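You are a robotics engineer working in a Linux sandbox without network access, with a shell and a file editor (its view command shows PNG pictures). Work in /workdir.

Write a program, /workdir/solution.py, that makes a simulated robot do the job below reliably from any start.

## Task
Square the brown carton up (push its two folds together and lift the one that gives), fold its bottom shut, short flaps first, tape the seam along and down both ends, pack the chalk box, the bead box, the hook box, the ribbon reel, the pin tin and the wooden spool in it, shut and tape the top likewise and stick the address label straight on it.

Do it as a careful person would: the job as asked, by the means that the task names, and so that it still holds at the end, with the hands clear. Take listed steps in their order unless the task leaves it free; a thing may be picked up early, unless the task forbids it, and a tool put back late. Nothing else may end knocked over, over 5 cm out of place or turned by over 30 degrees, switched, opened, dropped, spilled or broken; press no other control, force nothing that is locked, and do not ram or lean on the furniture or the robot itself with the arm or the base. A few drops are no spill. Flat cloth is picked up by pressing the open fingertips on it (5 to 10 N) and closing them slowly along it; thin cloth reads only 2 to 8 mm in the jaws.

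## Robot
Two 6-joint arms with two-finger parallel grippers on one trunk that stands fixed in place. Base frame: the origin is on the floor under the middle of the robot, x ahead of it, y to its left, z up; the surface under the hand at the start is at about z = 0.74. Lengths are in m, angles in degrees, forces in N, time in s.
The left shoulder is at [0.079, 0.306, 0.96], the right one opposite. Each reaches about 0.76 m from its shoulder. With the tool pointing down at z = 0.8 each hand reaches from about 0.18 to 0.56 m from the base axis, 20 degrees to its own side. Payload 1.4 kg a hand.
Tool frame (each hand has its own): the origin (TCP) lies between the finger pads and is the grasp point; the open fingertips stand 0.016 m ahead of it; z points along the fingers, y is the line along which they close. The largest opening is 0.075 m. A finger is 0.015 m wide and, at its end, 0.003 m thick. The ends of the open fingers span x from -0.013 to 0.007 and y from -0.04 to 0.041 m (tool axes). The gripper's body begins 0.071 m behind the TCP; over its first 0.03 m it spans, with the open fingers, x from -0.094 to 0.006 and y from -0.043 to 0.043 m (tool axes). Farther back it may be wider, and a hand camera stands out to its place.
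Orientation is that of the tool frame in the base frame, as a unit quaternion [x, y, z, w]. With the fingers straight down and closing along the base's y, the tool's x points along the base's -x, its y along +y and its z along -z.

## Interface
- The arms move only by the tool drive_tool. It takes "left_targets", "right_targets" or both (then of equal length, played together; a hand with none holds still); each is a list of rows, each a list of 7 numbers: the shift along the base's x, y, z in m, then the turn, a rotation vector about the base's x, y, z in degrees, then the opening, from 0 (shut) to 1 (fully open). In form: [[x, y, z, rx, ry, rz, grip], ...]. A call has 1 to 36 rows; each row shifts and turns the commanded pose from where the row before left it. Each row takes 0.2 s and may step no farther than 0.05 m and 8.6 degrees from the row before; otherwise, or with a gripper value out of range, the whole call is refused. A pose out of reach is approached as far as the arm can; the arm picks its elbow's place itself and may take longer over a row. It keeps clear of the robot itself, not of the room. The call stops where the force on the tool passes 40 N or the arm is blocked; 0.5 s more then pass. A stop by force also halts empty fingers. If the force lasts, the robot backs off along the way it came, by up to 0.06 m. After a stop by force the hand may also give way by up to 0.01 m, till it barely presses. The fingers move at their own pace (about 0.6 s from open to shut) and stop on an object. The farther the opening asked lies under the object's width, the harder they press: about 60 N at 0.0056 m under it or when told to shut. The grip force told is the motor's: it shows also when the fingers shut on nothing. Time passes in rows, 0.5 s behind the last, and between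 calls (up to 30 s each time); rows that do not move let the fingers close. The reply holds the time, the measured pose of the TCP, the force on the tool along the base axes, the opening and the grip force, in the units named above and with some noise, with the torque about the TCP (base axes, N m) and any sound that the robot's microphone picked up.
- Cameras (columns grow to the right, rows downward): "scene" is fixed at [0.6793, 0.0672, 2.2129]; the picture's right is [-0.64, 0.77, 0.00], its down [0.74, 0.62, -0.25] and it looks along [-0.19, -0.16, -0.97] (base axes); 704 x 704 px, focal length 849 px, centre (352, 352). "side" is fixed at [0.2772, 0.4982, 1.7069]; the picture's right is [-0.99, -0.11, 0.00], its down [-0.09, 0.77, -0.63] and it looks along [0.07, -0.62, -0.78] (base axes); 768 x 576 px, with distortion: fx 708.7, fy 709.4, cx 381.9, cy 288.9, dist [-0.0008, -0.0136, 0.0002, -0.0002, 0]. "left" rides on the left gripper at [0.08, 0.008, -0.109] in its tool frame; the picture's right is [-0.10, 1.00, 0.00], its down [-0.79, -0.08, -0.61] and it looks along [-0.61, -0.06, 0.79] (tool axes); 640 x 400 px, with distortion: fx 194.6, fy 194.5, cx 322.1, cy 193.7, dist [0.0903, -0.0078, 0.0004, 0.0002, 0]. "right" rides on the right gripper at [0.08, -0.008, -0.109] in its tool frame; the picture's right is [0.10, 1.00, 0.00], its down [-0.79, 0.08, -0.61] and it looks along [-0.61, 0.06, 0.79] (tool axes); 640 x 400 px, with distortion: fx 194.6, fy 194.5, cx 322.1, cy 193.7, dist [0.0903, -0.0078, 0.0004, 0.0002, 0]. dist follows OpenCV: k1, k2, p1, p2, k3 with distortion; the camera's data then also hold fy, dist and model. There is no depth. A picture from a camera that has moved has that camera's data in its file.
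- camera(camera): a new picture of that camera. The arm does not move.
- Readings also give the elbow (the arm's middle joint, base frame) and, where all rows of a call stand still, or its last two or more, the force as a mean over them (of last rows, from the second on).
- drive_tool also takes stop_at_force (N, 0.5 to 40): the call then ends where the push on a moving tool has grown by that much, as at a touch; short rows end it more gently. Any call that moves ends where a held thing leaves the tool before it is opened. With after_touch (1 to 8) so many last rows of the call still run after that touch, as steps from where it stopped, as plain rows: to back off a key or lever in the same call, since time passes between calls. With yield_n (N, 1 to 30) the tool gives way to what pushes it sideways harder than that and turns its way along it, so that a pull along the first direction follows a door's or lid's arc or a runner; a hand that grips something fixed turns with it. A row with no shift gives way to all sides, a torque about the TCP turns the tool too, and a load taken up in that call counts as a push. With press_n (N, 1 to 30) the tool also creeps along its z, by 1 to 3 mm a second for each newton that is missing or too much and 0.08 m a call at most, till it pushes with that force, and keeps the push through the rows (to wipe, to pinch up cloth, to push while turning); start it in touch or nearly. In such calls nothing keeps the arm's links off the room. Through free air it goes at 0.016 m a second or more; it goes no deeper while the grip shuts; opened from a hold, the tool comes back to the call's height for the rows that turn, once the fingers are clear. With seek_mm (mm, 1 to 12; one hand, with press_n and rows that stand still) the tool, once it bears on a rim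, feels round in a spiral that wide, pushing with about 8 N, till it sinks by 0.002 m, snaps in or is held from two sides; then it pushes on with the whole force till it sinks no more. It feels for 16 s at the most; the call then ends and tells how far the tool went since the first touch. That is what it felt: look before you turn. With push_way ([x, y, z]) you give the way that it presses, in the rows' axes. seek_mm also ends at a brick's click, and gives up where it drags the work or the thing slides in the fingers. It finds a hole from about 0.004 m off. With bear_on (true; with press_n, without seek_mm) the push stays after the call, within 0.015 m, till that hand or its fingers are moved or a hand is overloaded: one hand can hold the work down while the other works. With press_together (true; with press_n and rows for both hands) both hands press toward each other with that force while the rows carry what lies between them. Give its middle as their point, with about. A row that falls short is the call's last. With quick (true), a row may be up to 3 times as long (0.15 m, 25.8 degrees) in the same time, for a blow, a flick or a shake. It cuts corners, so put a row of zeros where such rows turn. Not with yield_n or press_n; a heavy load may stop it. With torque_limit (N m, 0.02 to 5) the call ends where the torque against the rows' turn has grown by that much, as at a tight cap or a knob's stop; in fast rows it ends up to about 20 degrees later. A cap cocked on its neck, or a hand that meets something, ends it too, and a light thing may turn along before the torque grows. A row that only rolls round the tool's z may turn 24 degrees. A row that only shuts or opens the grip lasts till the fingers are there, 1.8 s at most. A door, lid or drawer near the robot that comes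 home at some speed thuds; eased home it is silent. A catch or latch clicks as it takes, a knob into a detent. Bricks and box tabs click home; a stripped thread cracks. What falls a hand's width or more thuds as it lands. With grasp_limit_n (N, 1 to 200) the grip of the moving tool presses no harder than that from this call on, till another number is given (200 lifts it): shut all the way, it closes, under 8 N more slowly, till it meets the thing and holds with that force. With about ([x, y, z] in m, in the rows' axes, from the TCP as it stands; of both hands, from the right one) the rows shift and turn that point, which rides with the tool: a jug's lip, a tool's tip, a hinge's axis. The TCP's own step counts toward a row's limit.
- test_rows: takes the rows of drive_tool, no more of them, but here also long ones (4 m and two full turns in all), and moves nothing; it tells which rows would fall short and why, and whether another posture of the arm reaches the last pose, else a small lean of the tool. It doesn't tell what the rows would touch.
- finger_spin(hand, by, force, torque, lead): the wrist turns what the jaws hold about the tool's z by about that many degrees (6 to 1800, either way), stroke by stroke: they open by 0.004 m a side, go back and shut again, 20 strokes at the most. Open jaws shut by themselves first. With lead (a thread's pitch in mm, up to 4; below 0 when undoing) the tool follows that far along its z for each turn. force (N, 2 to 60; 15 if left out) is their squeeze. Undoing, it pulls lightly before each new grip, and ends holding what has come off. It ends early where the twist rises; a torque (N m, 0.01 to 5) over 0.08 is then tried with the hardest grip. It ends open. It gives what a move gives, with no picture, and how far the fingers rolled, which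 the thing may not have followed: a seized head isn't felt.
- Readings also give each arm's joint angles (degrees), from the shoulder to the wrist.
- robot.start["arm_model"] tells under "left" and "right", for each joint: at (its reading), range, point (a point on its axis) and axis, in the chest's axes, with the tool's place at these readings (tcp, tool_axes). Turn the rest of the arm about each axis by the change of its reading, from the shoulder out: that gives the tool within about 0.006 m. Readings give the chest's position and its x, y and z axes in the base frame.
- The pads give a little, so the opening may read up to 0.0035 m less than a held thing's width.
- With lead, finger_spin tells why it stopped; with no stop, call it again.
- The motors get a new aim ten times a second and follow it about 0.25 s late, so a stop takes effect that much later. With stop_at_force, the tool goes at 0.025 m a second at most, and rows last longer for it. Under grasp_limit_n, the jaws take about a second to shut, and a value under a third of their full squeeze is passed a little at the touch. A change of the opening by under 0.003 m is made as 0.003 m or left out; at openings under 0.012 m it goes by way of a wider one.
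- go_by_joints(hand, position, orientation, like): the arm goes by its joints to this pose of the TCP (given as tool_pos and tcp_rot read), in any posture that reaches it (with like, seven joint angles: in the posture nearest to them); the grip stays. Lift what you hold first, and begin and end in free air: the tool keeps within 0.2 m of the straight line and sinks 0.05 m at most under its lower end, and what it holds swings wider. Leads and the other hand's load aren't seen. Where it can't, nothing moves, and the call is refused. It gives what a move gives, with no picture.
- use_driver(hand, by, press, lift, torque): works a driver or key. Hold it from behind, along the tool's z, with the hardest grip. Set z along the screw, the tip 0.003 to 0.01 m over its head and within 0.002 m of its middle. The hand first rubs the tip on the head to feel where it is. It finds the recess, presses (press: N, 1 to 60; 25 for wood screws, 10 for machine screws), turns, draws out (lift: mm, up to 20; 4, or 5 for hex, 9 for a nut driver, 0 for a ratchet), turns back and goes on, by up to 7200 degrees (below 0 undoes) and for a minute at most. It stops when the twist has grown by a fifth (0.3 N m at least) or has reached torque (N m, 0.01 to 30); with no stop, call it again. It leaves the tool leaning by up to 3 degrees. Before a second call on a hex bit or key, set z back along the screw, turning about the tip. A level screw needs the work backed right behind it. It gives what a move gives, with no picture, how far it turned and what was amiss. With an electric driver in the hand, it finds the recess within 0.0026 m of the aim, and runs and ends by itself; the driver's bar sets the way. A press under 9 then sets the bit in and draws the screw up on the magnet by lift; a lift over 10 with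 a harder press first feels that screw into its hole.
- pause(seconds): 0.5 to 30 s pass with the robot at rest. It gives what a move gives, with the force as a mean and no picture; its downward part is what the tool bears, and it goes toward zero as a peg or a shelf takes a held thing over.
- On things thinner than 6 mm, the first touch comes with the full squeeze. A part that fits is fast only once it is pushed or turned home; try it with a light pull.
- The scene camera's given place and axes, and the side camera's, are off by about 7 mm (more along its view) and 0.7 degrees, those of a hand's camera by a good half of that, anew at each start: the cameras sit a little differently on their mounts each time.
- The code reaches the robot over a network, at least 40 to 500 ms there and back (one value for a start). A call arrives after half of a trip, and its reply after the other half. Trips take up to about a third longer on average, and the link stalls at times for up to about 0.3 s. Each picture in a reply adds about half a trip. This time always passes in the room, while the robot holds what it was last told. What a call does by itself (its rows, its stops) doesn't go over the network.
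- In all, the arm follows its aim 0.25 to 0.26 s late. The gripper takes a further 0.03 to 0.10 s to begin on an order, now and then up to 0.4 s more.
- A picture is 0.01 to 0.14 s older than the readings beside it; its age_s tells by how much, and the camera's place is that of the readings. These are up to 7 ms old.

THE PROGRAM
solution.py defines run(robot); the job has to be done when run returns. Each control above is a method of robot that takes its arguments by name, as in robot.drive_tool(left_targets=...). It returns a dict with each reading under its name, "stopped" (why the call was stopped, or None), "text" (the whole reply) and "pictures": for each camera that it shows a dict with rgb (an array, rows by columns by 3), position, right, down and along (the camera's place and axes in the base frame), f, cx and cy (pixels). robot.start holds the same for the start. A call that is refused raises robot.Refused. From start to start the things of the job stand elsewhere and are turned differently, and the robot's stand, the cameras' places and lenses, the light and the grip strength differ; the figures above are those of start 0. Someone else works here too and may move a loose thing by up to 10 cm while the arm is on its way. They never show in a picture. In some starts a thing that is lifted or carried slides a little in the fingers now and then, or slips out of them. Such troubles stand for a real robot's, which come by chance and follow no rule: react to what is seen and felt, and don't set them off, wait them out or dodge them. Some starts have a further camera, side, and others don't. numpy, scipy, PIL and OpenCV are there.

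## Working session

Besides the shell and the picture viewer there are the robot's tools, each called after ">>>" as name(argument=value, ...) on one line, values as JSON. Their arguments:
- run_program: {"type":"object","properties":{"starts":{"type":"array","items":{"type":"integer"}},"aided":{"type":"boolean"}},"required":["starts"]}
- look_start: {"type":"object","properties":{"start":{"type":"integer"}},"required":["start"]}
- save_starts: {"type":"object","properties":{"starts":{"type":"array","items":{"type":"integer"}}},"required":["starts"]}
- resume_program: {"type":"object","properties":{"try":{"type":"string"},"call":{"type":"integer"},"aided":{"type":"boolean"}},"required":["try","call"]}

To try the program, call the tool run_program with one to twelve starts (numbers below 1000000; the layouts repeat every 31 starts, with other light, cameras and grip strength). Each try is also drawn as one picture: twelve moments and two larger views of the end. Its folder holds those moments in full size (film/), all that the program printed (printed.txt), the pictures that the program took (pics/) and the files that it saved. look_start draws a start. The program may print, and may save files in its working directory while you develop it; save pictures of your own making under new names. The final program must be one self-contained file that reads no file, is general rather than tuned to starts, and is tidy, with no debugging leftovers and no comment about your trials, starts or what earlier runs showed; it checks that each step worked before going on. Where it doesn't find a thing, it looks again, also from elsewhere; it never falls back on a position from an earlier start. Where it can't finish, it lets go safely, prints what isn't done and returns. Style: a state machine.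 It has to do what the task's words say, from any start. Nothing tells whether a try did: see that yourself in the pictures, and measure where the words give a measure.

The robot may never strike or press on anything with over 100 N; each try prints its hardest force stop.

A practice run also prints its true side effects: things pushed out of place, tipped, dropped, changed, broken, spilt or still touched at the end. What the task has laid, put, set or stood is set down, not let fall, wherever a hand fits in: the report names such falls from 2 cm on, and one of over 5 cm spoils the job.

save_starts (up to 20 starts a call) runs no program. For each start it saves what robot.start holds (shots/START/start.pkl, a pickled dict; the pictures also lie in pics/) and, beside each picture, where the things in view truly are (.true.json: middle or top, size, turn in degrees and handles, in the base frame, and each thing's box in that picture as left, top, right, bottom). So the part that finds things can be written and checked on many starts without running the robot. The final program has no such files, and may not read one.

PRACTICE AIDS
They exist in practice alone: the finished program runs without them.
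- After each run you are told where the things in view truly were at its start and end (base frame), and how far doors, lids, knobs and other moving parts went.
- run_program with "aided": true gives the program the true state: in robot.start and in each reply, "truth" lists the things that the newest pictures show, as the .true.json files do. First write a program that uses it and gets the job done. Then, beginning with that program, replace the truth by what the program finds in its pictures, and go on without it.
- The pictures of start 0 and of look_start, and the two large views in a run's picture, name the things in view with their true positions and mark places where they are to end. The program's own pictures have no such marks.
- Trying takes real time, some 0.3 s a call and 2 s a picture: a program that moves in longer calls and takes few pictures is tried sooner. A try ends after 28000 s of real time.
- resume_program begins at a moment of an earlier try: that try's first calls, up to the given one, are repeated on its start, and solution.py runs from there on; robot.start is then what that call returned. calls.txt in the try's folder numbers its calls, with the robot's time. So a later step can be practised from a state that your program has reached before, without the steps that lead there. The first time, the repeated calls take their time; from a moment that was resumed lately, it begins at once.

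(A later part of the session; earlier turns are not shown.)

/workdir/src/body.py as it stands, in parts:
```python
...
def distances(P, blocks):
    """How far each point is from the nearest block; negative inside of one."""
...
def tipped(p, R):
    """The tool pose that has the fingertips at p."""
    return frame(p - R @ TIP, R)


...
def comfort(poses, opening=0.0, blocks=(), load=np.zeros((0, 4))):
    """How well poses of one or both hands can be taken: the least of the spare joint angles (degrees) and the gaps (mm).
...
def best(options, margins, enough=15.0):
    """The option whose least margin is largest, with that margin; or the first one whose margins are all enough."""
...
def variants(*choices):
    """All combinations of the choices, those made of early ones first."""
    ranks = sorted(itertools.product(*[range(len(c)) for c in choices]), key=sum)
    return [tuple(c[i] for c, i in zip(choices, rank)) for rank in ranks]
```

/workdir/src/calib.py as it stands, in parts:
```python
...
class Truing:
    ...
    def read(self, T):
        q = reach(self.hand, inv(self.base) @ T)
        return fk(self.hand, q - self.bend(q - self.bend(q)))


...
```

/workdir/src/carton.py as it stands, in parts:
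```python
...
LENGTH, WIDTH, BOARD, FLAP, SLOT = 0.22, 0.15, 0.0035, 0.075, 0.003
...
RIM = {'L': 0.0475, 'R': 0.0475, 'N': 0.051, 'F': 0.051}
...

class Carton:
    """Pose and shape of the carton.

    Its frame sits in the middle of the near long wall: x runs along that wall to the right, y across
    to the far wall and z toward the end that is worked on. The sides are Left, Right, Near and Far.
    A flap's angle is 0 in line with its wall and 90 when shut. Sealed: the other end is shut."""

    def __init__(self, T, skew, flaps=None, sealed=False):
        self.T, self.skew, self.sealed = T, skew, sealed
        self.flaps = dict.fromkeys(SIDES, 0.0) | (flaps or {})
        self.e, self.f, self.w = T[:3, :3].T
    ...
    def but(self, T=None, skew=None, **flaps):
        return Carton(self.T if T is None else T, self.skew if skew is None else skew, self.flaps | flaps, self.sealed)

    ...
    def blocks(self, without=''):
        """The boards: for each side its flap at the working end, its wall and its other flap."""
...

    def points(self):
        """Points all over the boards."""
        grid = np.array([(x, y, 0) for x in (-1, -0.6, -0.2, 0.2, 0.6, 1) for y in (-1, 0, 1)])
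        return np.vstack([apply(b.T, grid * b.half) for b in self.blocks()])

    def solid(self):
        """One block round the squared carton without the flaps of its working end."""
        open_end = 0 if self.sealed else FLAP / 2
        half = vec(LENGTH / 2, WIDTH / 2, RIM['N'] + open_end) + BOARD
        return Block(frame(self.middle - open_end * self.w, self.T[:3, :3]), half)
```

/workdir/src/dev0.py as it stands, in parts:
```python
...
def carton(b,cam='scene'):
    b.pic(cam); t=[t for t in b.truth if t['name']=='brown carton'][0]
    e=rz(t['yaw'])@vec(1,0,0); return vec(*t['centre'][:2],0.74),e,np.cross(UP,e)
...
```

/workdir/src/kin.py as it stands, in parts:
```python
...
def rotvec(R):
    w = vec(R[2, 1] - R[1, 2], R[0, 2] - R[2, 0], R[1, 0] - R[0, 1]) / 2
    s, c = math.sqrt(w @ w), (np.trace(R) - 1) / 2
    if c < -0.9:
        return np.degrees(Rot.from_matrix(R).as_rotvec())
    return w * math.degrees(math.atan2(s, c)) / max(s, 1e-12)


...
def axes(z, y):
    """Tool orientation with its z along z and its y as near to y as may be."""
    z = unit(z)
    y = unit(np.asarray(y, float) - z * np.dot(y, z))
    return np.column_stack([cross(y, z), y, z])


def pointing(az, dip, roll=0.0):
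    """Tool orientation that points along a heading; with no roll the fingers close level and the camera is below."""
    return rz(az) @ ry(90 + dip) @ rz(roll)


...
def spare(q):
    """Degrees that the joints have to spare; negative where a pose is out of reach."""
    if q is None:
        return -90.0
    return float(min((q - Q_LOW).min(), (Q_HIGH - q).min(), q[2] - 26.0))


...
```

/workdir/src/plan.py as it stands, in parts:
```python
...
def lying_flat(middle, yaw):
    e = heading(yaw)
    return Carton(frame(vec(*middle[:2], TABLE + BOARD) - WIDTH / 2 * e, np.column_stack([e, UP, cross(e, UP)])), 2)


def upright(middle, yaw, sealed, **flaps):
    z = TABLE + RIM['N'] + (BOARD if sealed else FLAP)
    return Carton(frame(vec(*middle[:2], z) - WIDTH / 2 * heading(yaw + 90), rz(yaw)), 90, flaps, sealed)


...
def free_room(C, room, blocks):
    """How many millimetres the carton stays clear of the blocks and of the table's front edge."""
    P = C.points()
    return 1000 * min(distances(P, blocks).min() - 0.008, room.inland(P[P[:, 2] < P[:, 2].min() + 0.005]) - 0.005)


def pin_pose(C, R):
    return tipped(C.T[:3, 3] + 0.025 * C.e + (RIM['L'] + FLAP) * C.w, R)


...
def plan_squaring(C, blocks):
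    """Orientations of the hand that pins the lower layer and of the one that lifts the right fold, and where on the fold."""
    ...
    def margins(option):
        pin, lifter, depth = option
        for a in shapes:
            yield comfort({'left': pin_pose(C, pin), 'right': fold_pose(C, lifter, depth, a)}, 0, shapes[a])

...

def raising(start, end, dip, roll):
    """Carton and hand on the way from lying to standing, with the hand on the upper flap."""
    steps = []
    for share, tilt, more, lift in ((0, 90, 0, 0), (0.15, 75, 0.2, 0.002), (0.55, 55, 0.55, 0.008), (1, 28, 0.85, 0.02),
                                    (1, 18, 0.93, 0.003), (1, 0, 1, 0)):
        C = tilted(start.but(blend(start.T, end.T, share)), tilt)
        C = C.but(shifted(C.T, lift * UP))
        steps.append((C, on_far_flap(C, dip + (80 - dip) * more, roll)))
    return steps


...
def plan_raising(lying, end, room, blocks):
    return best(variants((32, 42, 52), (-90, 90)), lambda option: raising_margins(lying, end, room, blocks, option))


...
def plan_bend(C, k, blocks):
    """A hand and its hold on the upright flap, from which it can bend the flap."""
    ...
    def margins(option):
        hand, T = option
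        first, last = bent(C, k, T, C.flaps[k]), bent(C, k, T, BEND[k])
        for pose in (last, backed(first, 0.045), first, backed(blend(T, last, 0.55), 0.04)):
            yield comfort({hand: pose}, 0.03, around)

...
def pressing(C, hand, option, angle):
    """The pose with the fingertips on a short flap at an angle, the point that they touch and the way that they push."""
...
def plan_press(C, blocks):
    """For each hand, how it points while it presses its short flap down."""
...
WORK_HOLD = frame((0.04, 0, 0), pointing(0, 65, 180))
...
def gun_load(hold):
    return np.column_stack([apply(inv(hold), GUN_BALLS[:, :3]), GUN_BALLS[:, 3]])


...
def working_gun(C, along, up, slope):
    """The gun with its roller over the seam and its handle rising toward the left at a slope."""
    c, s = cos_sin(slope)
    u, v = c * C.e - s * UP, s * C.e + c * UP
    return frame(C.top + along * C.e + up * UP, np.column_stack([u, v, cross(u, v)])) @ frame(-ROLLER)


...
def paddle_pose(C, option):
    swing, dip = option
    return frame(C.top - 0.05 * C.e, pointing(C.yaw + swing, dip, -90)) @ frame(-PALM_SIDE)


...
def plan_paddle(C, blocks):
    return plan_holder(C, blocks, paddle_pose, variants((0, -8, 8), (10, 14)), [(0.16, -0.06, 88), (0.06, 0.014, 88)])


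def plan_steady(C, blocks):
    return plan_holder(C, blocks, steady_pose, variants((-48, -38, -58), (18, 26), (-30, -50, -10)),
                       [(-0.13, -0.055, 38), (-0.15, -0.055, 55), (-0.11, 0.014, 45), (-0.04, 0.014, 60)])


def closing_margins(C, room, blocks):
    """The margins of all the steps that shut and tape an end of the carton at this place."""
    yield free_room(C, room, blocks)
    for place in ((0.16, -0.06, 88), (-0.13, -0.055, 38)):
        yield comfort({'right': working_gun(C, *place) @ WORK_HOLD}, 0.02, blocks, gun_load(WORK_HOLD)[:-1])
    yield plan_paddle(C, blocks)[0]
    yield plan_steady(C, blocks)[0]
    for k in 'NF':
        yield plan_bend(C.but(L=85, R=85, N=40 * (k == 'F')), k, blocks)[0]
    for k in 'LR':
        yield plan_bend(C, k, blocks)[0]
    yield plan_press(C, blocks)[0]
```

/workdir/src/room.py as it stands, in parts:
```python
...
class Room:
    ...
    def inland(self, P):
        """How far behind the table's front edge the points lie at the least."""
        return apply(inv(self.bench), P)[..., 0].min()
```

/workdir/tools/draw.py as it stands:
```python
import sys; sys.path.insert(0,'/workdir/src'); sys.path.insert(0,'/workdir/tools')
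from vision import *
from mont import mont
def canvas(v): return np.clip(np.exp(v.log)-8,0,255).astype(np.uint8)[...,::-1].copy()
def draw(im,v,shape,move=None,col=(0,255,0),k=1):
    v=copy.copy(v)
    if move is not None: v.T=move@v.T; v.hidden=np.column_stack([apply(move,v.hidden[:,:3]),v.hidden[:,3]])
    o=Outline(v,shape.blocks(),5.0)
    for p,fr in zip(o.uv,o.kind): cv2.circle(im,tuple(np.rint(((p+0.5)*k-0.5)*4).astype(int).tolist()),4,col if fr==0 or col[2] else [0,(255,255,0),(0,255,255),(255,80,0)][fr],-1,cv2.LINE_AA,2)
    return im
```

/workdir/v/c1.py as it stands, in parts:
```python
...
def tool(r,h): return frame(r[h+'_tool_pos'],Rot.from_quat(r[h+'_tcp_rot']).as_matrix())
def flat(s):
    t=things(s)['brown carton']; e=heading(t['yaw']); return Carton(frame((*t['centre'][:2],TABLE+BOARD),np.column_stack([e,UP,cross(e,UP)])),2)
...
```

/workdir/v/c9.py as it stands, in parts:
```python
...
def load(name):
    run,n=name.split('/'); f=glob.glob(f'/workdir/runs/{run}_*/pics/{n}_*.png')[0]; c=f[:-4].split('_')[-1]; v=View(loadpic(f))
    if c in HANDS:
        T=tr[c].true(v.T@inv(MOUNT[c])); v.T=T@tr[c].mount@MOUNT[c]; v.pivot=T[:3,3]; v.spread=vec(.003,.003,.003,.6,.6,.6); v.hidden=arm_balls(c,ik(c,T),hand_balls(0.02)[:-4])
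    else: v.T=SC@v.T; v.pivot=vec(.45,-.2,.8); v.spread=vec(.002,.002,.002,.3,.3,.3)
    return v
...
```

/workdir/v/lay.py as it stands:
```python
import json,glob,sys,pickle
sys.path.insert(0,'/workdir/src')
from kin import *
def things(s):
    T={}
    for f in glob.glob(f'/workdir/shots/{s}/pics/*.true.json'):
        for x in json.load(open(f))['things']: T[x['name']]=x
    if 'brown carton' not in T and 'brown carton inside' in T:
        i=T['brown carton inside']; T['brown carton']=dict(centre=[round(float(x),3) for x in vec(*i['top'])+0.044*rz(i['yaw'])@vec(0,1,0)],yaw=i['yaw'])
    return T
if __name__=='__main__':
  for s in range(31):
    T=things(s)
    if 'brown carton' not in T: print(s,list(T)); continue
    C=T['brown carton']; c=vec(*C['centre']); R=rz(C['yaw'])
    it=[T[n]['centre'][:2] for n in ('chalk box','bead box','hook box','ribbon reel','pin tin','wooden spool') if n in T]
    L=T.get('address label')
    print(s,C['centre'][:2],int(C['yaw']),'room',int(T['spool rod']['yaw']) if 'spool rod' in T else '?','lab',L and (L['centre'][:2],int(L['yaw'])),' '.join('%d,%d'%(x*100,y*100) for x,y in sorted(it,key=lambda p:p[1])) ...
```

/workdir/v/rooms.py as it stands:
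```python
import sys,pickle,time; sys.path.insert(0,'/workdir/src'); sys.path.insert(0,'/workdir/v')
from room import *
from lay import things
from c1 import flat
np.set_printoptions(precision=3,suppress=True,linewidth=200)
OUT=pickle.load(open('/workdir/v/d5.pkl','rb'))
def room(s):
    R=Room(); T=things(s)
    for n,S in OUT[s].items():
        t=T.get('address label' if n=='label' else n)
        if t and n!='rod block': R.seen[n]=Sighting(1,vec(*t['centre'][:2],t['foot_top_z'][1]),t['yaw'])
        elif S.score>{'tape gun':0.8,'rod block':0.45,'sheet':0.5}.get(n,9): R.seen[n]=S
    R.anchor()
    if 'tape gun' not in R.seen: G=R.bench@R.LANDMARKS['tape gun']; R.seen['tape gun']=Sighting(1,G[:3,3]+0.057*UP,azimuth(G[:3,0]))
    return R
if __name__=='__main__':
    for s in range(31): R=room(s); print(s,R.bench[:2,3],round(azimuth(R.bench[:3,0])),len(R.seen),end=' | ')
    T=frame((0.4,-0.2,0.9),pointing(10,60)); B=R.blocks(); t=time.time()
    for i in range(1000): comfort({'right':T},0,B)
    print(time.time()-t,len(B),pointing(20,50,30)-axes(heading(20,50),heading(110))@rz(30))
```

View /workdir/v/a.png

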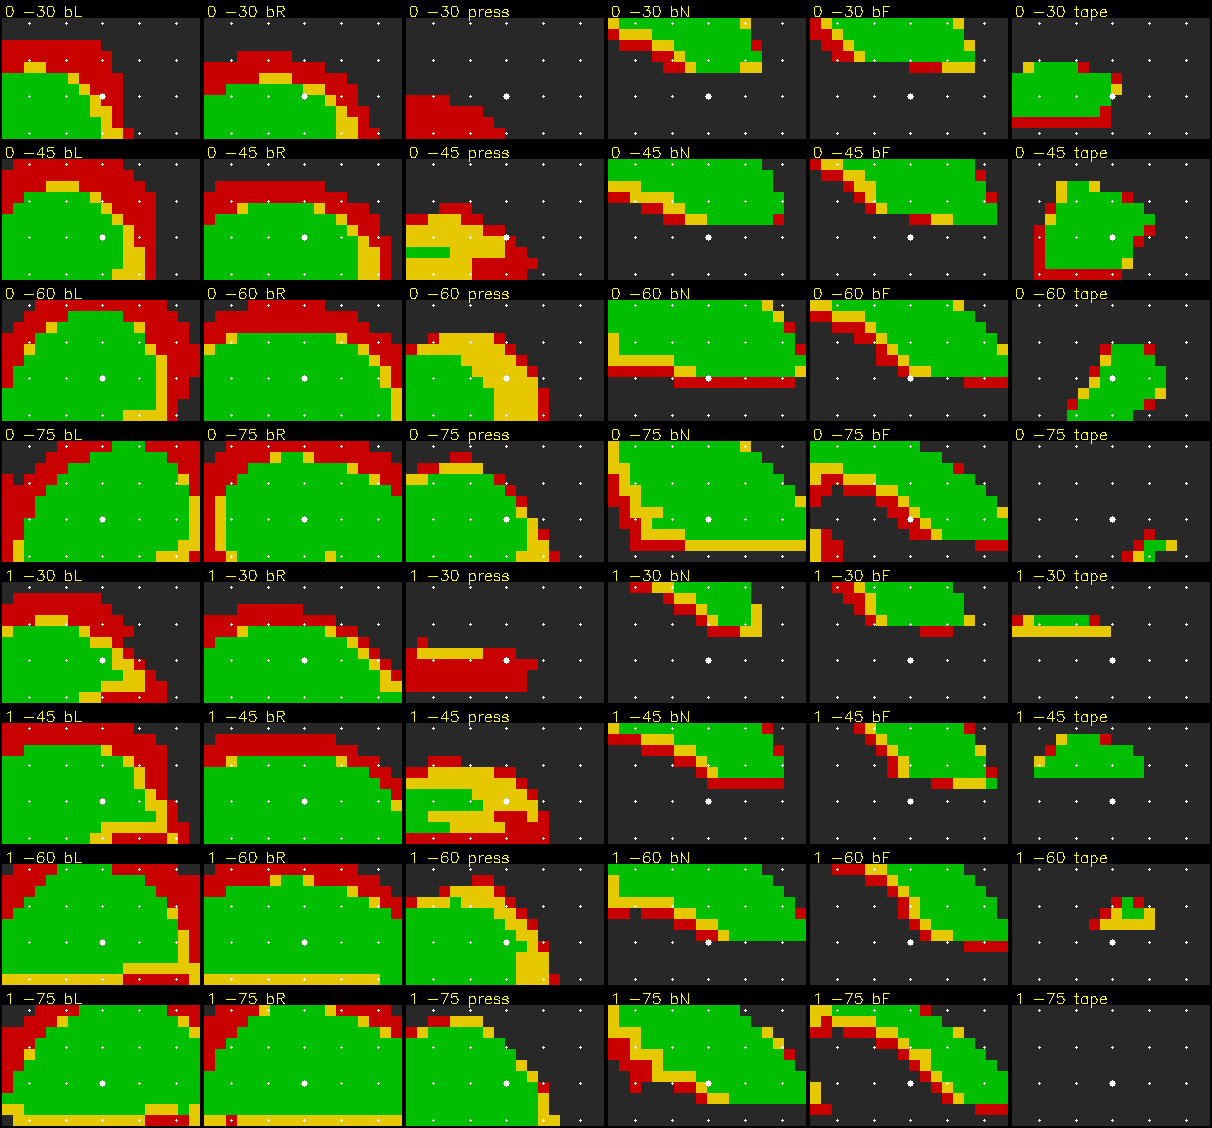

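```bash
cd /workdir && python3 - <<'E'
s=open('src/plan.py').read()
s=s[:s.index("def closing_margins")]+'''# ---------------------------------------------------------------- places for the carton

def places(x, y, yaws):
    """Places round a preferred one, the nearest first."""
    steps = np.arange(-7, 8) * 0.02
    grid = sorted(itertools.product(steps, steps, range(len(yaws))), key=lambda p: math.hypot(p[0], p[1], 0.025 * p[2]))
    return [((x + dx, y + dy), yaws[i]) for dx, dy, i in grid]


def best_place(spots, sealed, margins, room, blocks, enough=11.0):
    def all_margins(spot):
        C = upright(*spot, sealed)
        yield free_room(C, room, blocks)
        yield from margins(C, blocks)

    margin, spot = best(spots, all_margins, enough)
    return margin, upright(*spot, sealed)


def short_flap_margins(C, blocks):
    for hand in HANDS:
        yield max(spare(ik(hand, pressing(C, hand, (swing, 62, 0), 145)[0])) for swing in (0, 30))
    yield plan_press(C, blocks)[0]
    for k in 'LR':
        yield plan_bend(C, k, blocks)[0]


def sealing_margins(C, blocks):
    for place in ((0.16, -0.06, 88), (-0.13, -0.055, 38)):
        yield comfort({'right': working_gun(C, *place) @ WORK_HOLD}, 0.02, blocks, gun_load(WORK_HOLD)[:-1])
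    yield comfort({'left': paddle_pose(C, (0, 10))}, 0, blocks)
    for k in 'FN':
        yield plan_bend(C.but(L=85, R=85, N=40 * (k == 'F')), k, blocks)[0] + 2
    yield plan_paddle(C, blocks)[0]
    yield plan_steady(C, blocks)[0]


FOLDING_SPOTS = places(0.42, -0.17, (-78, -86, -70))
SEALING_SPOTS = places(0.48, -0.2, (-48, -54, -42, -60, -36))
'''
s=s.replace('''    P = C.points()
    return 1000 * min(distances(P, blocks).min() - 0.008, room.inland(P[P[:, 2] < P[:, 2].min() + 0.005]) - 0.005)
''','''    P = C.points()
    return 1000 * min(distances(P, blocks).min() - 0.008, room.inland(P) - 0.005)
''')
open('src/plan.py','w').write(s)
s=open('src/carton.py').read()
a=s.index("    def points"); b=s.index("    def solid")
s=s[:a]+'''    def points(self):
        """Points all round the walls and the straight flaps."""
        along, across, up = SHELL.T
        low, high = RIM['N'] + (BOARD if self.sealed else FLAP), RIM['N'] + FLAP
        return (self.middle + np.outer(along * (LENGTH / 2 + BOARD), self.e) + np.outer(across * (WIDTH / 2 + BOARD), self.g)
                + np.outer(up * (low + high) - low, self.w))

'''+s[b:]
s=s.replace('''

class Carton:''','''SHELL = np.array([(x, y, z) for x in np.linspace(-1, 1, 9) for y in np.linspace(-1, 1, 7) for z in (0, 0.15, 0.4, 1)
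                  if max(abs(x), abs(y)) == 1])


class Carton:''',1)
open('src/carton.py','w').write(s)
E
cd v && cat > p2.py <<'E'
from rooms import *
from plan import *
def fmt(m,C): return '%3d (%.2f %.2f %d)'%(m,*C.middle[:2],C.yaw)
for s in range(31):
    t=time.time(); R=room(s); B=R.blocks(); C=flat(s); mid=C.T[:3,3]+0.075*C.e
    ms=plan_squaring(C,B)[0]; lean=1000*distances(C.but(skew=135).points(),B).min()
    m1,P1=best_place(FOLDING_SPOTS,False,short_flap_margins,R,B)
    mr,o=plan_raising(C.but(skew=85),P1,R,B)
    m2,P2=best_place(SEALING_SPOTS,False,sealing_margins,R,B); B2=R.blocks(*ITEMS)
    m3,P3=best_place(SEALING_SPOTS,True,sealing_margins,R,B2)
    print('%2d flat %.2f %.2f %4d sq %4d lean %3d raise %4d'%(s,*mid[:2],C.yaw,ms,lean,mr),o,fmt(m1,P1),fmt(m2,P2),fmt(m3,P3),'%.0fs'%(time.time()-t))
E
python3 p2.py
```

```text
 0 flat 0.40 -0.34 -107 sq    4 lean  13 raise   14 (42, -90)  11 (0.40 -0.25 -78)  14 (0.48 -0.20 -48)  11 (0.48 -0.22 -48) 1s
 1 flat 0.51 -0.28  -98 sq   16 lean   0 raise   10 (32, 90)   4 (0.46 -0.19 -86)  11 (0.52 -0.20 -48)  14 (0.52 -0.20 -48) 1s
 2 flat 0.51 -0.16  -93 sq   13 lean   1 raise  -31 (32, 90)  10 (0.46 -0.13 -86)  13 (0.48 -0.20 -48)  11 (0.48 -0.22 -48) 2s
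 3 flat 0.46 -0.14  -91 sq   15 lean   0 raise   14 (32, -90)  12 (0.42 -0.17 -78)  16 (0.48 -0.20 -48)  11 (0.48 -0.22 -48) 0s
 4 flat 0.50 -0.21  -56 sq -120 lean  14 raise   16 (32, 90)  12 (0.42 -0.17 -78)  16 (0.48 -0.20 -48)  11 (0.48 -0.22 -48) 0s
 5 flat 0.45 -0.26  -91 sq   16 lean  22 raise   15 (32, -90)  13 (0.42 -0.19 -78)  16 (0.48 -0.20 -48)  11 (0.48 -0.22 -48) 0s
 6 flat 0.45 -0.15  -90 sq   16 lean  15 raise   12 (32, -90)  12 (0.44 -0.19 -78)  16 (0.48 -0.20 -48)  11 (0.48 -0.22 -48) 0s
 7 flat 0.41 -0.21 -100 sq    4 lean  -1 raise   14 (32, -90)  12 (0.42 -0.17 -78)  16 (0.48 -0.20 -48)  11 (0.48 -0.22 -48) 0s
 8 flat 0.52 -0.28  -65 sq -120 lean   4 raise    8 (32, 90)  10 (0.46 -0.17 -78)  17 (0.50 -0.20 -48)  11 (0.50 -0.20 -48) 1s
 9 flat 0.54 -0.25  -88 sq   12 lean   3 raise   14 (32, 90)  10 (0.44 -0.19 -86)  17 (0.50 -0.20 -48)  11 (0.50 -0.20 -48) 1s
10 flat 0.42 -0.30 -116 sq   16 lean  32 raise   15 (32, -90)  13 (0.40 -0.17 -78)  16 (0.48 -0.20 -48)  11 (0.48 -0.22 -48) 0s
11 flat 0.46 -0.11 -114 sq   15 lean  14 raise   14 (32, -90)  12 (0.42 -0.17 -78)  16 (0.48 -0.20 -48)  11 (0.48 -0.22 -48) 0s
12 flat 0.43 -0.25  -89 sq    6 lean  14 raise   15 (32, -90)  13 (0.42 -0.19 -78)  16 (0.48 -0.20 -48)  11 (0.48 -0.22 -48) 0s
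13 flat 0.47 -0.13  -93 sq   16 lean -16 raise   14 (32, -90)  12 (0.42 -0.17 -78)  13 (0.46 -0.22 -48)  10 (0.46 -0.24 -59) 1s
14 flat 0.52 -0.15  -82 sq   16 lean  12 raise   14 (32, -90)  12 (0.42 -0.17 -78)  16 (0.48 -0.20 -48)  11 (0.48 -0.22 -48) 0s
15 flat 0.32 -0.35 -114 sq  -53 lean   3 raise   12 (52, -90)  11 (0.40 -0.25 -78)  11 (0.44 -0.24 -54)   2 (0.46 -0.18 -54) 1s
16 flat 0.44 -0.20  -86 sq    7 lean   8 raise   14 (32, -90)  12 (0.42 -0.17 -78)  16 (0.48 -0.20 -48)  11 (0.48 -0.22 -48) 0s
17 flat 0.49 -0.28  -97 sq   16 lean  24 raise   11 (32, -90)  10 (0.44 -0.19 -86)  16 (0.48 -0.20 -48)  11 (0.48 -0.22 -48) 1s
18 flat 0.52 -0.21  -66 sq -120 lean  27 raise   16 (32, 90)  12 (0.42 -0.17 -78)  16 (0.48 -0.20 -48)  11 (0.48 -0.22 -48) 0s
19 flat 0.41 -0.20  -87 sq    1 lean  -2 raise   14 (32, -90)  12 (0.42 -0.17 -78)  16 (0.48 -0.20 -48)  11 (0.48 -0.22 -48) 0s
20 flat 0.44 -0.38  -83 sq -120 lean   4 raise    7 (32, 90)  11 (0.38 -0.13 -78)  15 (0.46 -0.28 -48)  11 (0.48 -0.22 -48) 0s
21 flat 0.47 -0.28 -112 sq   16 lean  27 raise   16 (32, -90)  12 (0.42 -0.21 -78)  16 (0.48 -0.20 -48)  11 (0.48 -0.22 -48) 0s
22 flat 0.41 -0.25  -74 sq  -88 lean  18 raise   14 (42, 90)  12 (0.42 -0.17 -78)  16 (0.48 -0.20 -48)  11 (0.48 -0.22 -48) 0s
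23 flat 0.45 -0.27  -82 sq   12 lean   4 raise   14 (42, 90)  12 (0.42 -0.17 -78)  16 (0.48 -0.20 -48)  11 (0.48 -0.22 -48) 0s
24 flat 0.52 -0.14 -108 sq   16 lean  -3 raise   14 (32, -90)  12 (0.42 -0.17 -78)  16 (0.48 -0.20 -48)  11 (0.48 -0.22 -48) 0s
25 flat 0.52 -0.12  -66 sq   -4 lean  16 raise   13 (32, 90)  12 (0.44 -0.19 -78)  16 (0.48 -0.20 -48)  13 (0.54 -0.18 -48) 0s
26 flat 0.54 -0.19  -71 sq -120 lean  10 raise   13 (32, 90)  12 (0.44 -0.19 -78)  16 (0.48 -0.20 -48)  11 (0.48 -0.22 -48) 0s
27 flat 0.39 -0.36  -80 sq -120 lean -13 raise   12 (42, 90)  11 (0.36 -0.23 -78)  17 (0.46 -0.28 -48)   5 (0.48 -0.30 -48) 1s
28 flat 0.51 -0.28  -66 sq -120 lean  24 raise   16 (32, 90)  13 (0.42 -0.19 -78)  16 (0.48 -0.20 -48)  11 (0.48 -0.22 -48) 0s
29 flat 0.46 -0.28  -95 sq   16 lean   0 raise   16 (32, -90)  13 (0.42 -0.21 -78)  17 (0.48 -0.22 -48)  11 (0.48 -0.22 -48) 0s
30 flat 0.42 -0.06  -75 sq  -83 lean   5 raise   14 (32, -90)  12 (0.42 -0.17 -78)  13 (0.48 -0.20 -48)  14 (0.52 -0.20 -48) 0s
```

```bash
cd /workdir && python3 - <<'E'
s=open('src/plan.py').read()
a=s.index("def pin_pose"); b=s.index("def raising(")
s=s[:a]+'''def pin_pose(C, R, along):
    return tipped(C.T[:3, 3] + along * C.e + (RIM['L'] + FLAP) * C.w, R)


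def fold_pose(C, R, depth, angle):
    return tipped(C.T[:3, 3] + LENGTH / 2 * C.e + depth * C.w + WIDTH * C.but(skew=angle).g, R)


def plan_squaring(C, blocks):
    """How the left hand pins the lower layer and how the right one lifts the right fold."""
    pins = [(axes(-UP - ahead * C.w + aside * C.e, -C.w), along)
            for ahead, aside, along in variants((0.58, 0.72, 0.45), (0.3, 0.6, 0.9), (0.02, -0.01, -0.04))]
    lifters = [(pointing(C.yaw + 180 + az, dip, roll), depth)
               for az, dip, roll, depth in variants((-10, -35, 15), (63, 55, 72), (90, -90), (0.035, -0.02))]
    margin, lifter = best(lifters, lambda o: (comfort({'right': fold_pose(C, *o, a)}, 0, blocks) for a in (2, 90, 135)))
    if margin < 0:
        return margin, None
    shapes = {a: blocks + C.but(skew=a).blocks() for a in (135, 2, 90, 60)}

    def margins(option):
        for a in shapes:
            yield comfort({'left': pin_pose(C, *option), 'right': fold_pose(C, *lifter, a)}, 0, shapes[a])

    margin, pin = best(pins, margins, 12)
    return margin, (pin, lifter)


def folds(C, depth):
    """Points on the flat carton's two folds, one for each hand."""
    left = C.T[:3, 3] - LENGTH / 2 * C.e + depth * C.w
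    return {'left': left, 'right': left + (LENGTH + WIDTH) * C.e + 0.003 * UP}


def plan_clamp(stations, yaw, dips, blocks):
    """How the hands point while their shut fingertips hold the carton between them, at pairs of points."""
    plans = {}
    for hand in HANDS:
        def margins(R):
            for points in stations:
                yield comfort({h: tipped(points[h], r) for h, r in (plans | {hand: R}).items()}, 0, blocks)

        s = SIDE[hand]
        options = variants((10, 30, -10, 45), dips, (-90, -45, 0, 45, 90))
        margin, plans[hand] = best((pointing(yaw + 90 - s * (90 - swing), dip, s * roll) for swing, dip, roll in options), margins)
    return margin, plans


def plan_slide(C, goal, blocks):
    def plan(depth):
        return plan_clamp([folds(C, depth), folds(goal, depth)], (C.yaw + goal.yaw) / 2, (55, 65, 45, 75, 35), blocks)

    margin, depth = best((0, 0.04, -0.04, 0.08, -0.08), lambda d: [plan(d)[0]], 10)
    return margin, (plan(depth)[1], depth)


def squaring_margins(C, room, blocks):
    yield 1000 * min(distances(C.but(skew=a).points(), blocks).min() for a in (135, 2)) + 3
    yield 1000 * room.inland(pin_pose(C, np.eye(3), 0)[:3, 3]) - 30
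    yield plan_squaring(C, blocks)[0]


def squaring_place(C, room, blocks):
    """The nearest place where the flat carton can be squared up."""
    middle = C.T[:3, 3] + WIDTH / 2 * C.e
    yaws = sorted([C.yaw, -110, -102, -94, -86], key=lambda yaw: abs(yaw - C.yaw))
    margin, spot = best(places(*middle[:2], yaws), lambda spot: squaring_margins(lying_flat(*spot), room, blocks), 10)
    return margin, lying_flat(*spot)


'''+s[b:]
open('src/plan.py','w').write(s)
E
cd v && cat > p3.py <<'E'
from rooms import *
from plan import *
def fmt(m,C): return '%3d (%.2f %.2f %d)'%(m,*C.middle[:2],C.yaw)
for s in range(31):
    t=time.time(); R=room(s); B=R.blocks(); C=flat(s)
    ms,G=squaring_place(C,R,B); md,(_,dep)=plan_slide(C,G,B); t1=time.time()-t
    _,(pin,lif)=plan_squaring(G,B)
    m1,P1=best_place(FOLDING_SPOTS,False,short_flap_margins,R,B)
    mr,o=plan_raising(G.but(skew=85),P1,R,B)
    print('%2d'%s,fmt(0,C),fmt(ms,G),'drag %d %.2f'%(md,dep),'pin',pin[1],np.round(pin[0][:,2]@G.T[:3,:3]/-pin[0][2,2],2)[::2],np.round(lif[0][:,0]@G.w),'raise %d'%mr,o,'%.0fs'%t1)
E
python3 p3.py
```

```text
 0   0 (0.40 -0.34 -107)  14 (0.44 -0.36 -107) drag 15 0.00 pin -0.01 [ 0.3  -0.72] 1.0 raise 16 (32, -90) 0s
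 1   0 (0.51 -0.28 -98)  10 (0.51 -0.30 -98) drag 17 0.00 pin -0.04 [ 0.3  -0.72] 1.0 raise 11 (32, 90) 0s
 2   0 (0.51 -0.16 -93)  10 (0.51 -0.18 -93) drag 22 0.00 pin -0.04 [ 0.3  -0.72] 1.0 raise 1 (32, 90) 0s
 3   0 (0.46 -0.14 -91)  13 (0.46 -0.16 -91) drag 19 0.00 pin 0.02 [ 0.3  -0.72] 1.0 raise 14 (32, -90) 0s
 4   0 (0.50 -0.21 -56)  12 (0.48 -0.27 -86) drag 18 0.04 pin -0.01 [ 0.3  -0.72] 1.0 raise 14 (42, 90) 0s
 5   0 (0.45 -0.26 -91)  15 (0.45 -0.28 -91) drag 22 0.00 pin 0.02 [ 0.3  -0.72] 1.0 raise 15 (32, -90) 0s
 6   0 (0.45 -0.15 -90)  11 (0.51 -0.19 -90) drag 15 0.00 pin 0.02 [ 0.3  -0.72] 1.0 raise 12 (32, -90) 0s
 7   0 (0.41 -0.21 -100)  13 (0.41 -0.21 -110) drag 17 0.00 pin 0.02 [ 0.3  -0.72] 1.0 raise 14 (32, -90) 0s
 8   0 (0.52 -0.28 -65)  10 (0.50 -0.28 -94) drag 13 0.04 pin 0.02 [ 0.3  -0.72] 1.0 raise 8 (32, 90) 0s
 9   0 (0.54 -0.25 -88)  15 (0.52 -0.25 -88) drag 20 0.00 pin 0.02 [ 0.3  -0.72] 1.0 raise 14 (32, 90) 0s
10   0 (0.42 -0.30 -116)  15 (0.42 -0.30 -116) drag 22 0.00 pin 0.02 [ 0.3  -0.72] 1.0 raise 15 (32, -90) 0s
11   0 (0.46 -0.11 -114)  14 (0.46 -0.11 -114) drag 19 0.00 pin -0.04 [ 0.3  -0.72] 1.0 raise 14 (32, -90) 0s
12   0 (0.43 -0.25 -89)  14 (0.45 -0.25 -89) drag 19 0.00 pin 0.02 [ 0.3  -0.72] 1.0 raise 15 (32, -90) 0s
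13   0 (0.47 -0.13 -93)  11 (0.43 -0.13 -93) drag 16 0.00 pin -0.04 [ 0.3  -0.72] 1.0 raise 14 (32, -90) 0s
14   0 (0.52 -0.15 -82)  14 (0.50 -0.15 -82) drag 20 0.00 pin -0.04 [ 0.3  -0.72] 1.0 raise 14 (32, -90) 0s
15   0 (0.32 -0.35 -114)  13 (0.38 -0.35 -114) drag 24 0.00 pin -0.04 [ 0.3  -0.72] 1.0 raise 14 (42, -90) 0s
16   0 (0.44 -0.20 -86)  14 (0.46 -0.22 -86) drag 19 0.00 pin 0.02 [ 0.3  -0.72] 1.0 raise 14 (32, -90) 0s
17   0 (0.49 -0.28 -97)  10 (0.49 -0.30 -97) drag 18 0.00 pin 0.02 [ 0.3  -0.72] 1.0 raise 13 (42, 90) 0s
18   0 (0.52 -0.21 -66)  10 (0.52 -0.21 -86) drag 11 0.00 pin 0.02 [ 0.3  -0.72] 1.0 raise 16 (32, 90) 0s
19   0 (0.41 -0.20 -87)  10 (0.45 -0.24 -94) drag 19 0.00 pin 0.02 [ 0.3  -0.72] 1.0 raise 14 (32, -90) 1s
20   0 (0.44 -0.38 -83)   7 (0.46 -0.32 -83) drag 17 0.00 pin -0.04 [ 0.3  -0.72] 1.0 raise 2 (32, -90) 1s
21   0 (0.47 -0.28 -112)  11 (0.47 -0.28 -112) drag 17 0.00 pin -0.04 [ 0.3  -0.72] 1.0 raise 16 (32, -90) 0s
22   0 (0.41 -0.25 -74)  12 (0.43 -0.27 -94) drag 19 0.00 pin -0.04 [ 0.3  -0.72] 1.0 raise 14 (32, -90) 1s
23   0 (0.45 -0.27 -82)  14 (0.45 -0.29 -86) drag 18 0.00 pin -0.01 [ 0.3  -0.72] 1.0 raise 14 (42, 90) 0s
24   0 (0.52 -0.14 -108)  11 (0.50 -0.16 -110) drag 21 0.00 pin -0.04 [ 0.3  -0.72] 1.0 raise 14 (32, -90) 0s
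25   0 (0.52 -0.12 -66)  10 (0.50 -0.12 -86) drag 13 0.00 pin 0.02 [ 0.3  -0.72] 1.0 raise 12 (32, -90) 0s
26   0 (0.54 -0.19 -71)  14 (0.50 -0.19 -71) drag 11 0.00 pin -0.04 [ 0.3  -0.72] 1.0 raise 13 (32, 90) 0s
27   0 (0.39 -0.36 -80)   4 (0.47 -0.38 -102) drag 14 0.04 pin -0.04 [ 0.3  -0.58] 1.0 raise 14 (32, -90) 1s
28   0 (0.51 -0.28 -66)  11 (0.49 -0.28 -86) drag 16 0.04 pin -0.01 [ 0.3  -0.72] 1.0 raise 15 (32, -90) 0s
29   0 (0.46 -0.28 -95)  15 (0.46 -0.30 -95) drag 17 0.00 pin 0.02 [ 0.3  -0.72] 1.0 raise 16 (32, -90) 0s
30   0 (0.42 -0.06 -75)  15 (0.46 -0.14 -75) drag 22 0.00 pin 0.02 [ 0.3  -0.72] 1.0 raise 14 (32, -90) 1s
```

```bash
cd /workdir/v && python3 - <<'E'
from c1 import *
np.set_printoptions(precision=1,suppress=True,linewidth=200)
for s in (16,3):
    f=open(f'/workdir/runs/072_start{s}/log.pkl','rb'); E={h:[] for h in HANDS}
    try:
        while 1:
            r,c=pickle.load(f)
            for h,T in c.items():
                P=tool(r,h); E[h].append(np.r_[(P-T)[:3,3]*1000,rotvec(P[:3,:3]@T[:3,:3].T),r[h+'_force']])
    except EOFError: pass
    for h in HANDS: print(s,h,np.mean(E[h],0),np.std(E[h],0),np.abs(E[h]).max(0))
print(r['text'])
E
head -5 ../runs/072_start16/calls.txt | cut -c1-200; ls ../runs/072_start16
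```

```text
16 left [-0.1  0.5 -0.2 -0.   0.2  0.1 -0.  -0.2  0. ] [0.9 1.5 1.6 0.5 0.2 0.2 1.  0.8 0.8] [2.2 3.  3.3 1.1 0.6 0.6 3.4 1.8 1.7]
16 right [-0.7 -0.3 -0.5  0.1  0.2 -0.1  0.2 -0.  -0.1] [1.1 1.  1.1 0.4 0.4 0.3 1.1 1.1 0.9] [3.3 2.1 3.1 0.8 0.9 0.6 2.5 2.9 2. ]
3 left [ 0.6 -0.2 -0.4 -0.1  0.1 -0.  -0.   0.2 -0. ] [1.4 1.2 1.8 0.3 0.3 0.3 0.8 1.  0.7] [2.3 2.5 4.5 0.7 0.7 0.7 1.7 3.4 1.5]
3 right [-1.  -0.3 -0.8 -0.1  0.1 -0.  -0.3 -0.3 -0.1] [1.1 1.1 1.8 0.3 0.4 0.3 0.9 0.8 0.9] [3.2 2.6 3.8 0.7 0.6 0.6 2.8 2.  1.9]
time_s: 145.2
left_tool_pos: [0.3071, 0.4154, 1.0738]
left_tcp_rot: [-0.211, 0.949, 0.047, 0.227]
left_force: [0.3, 1.2, 0.6]
left_torque: [0.01, 0.0, -0.01]
left_grip_width: 0.0747
left_grasp_force: 0.0
left_joint angles: [-25.3, -11.4, 0.0, 94.4, 70.2, 89.6, -0.1]
left_elbow: [0.031, 0.2859, 1.219]
right_tool_pos: [0.3048, -0.2796, 1.1872]
right_tcp_rot: [-0.043, 0.905, 0.019, 0.423]
right_force: [0.1, 0.6, 0.2]
right_torque: [-0.01, -0.02, 0.03]
right_grip_width: 0.075
right_grasp_force: 0.0
right_joint angles: [4.3, -25.0, 0.0, 84.5, 70.3, 89.2, -0.8]
right_elbow: [-0.0311, -0.307, 1.199]
left joints allow a turn about the tool's z of: [120.0, -120.0]
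chest position: [-0.0002, 0.0001, 0.9601]
chest axes: [[1.0, 0.0, 0.0], [0.0, 1.0, 0.0], [0.0, 0.0, 1.0]]
1 1.2 s pause
2 4.2 s drive_tool
3 6.8 s drive_tool
4 7.0 s camera
5 7.4 s camera
cal.pkl
calls.txt
film
film.png
log.pkl
log.txt
pics
printed.txt
solution.py
```

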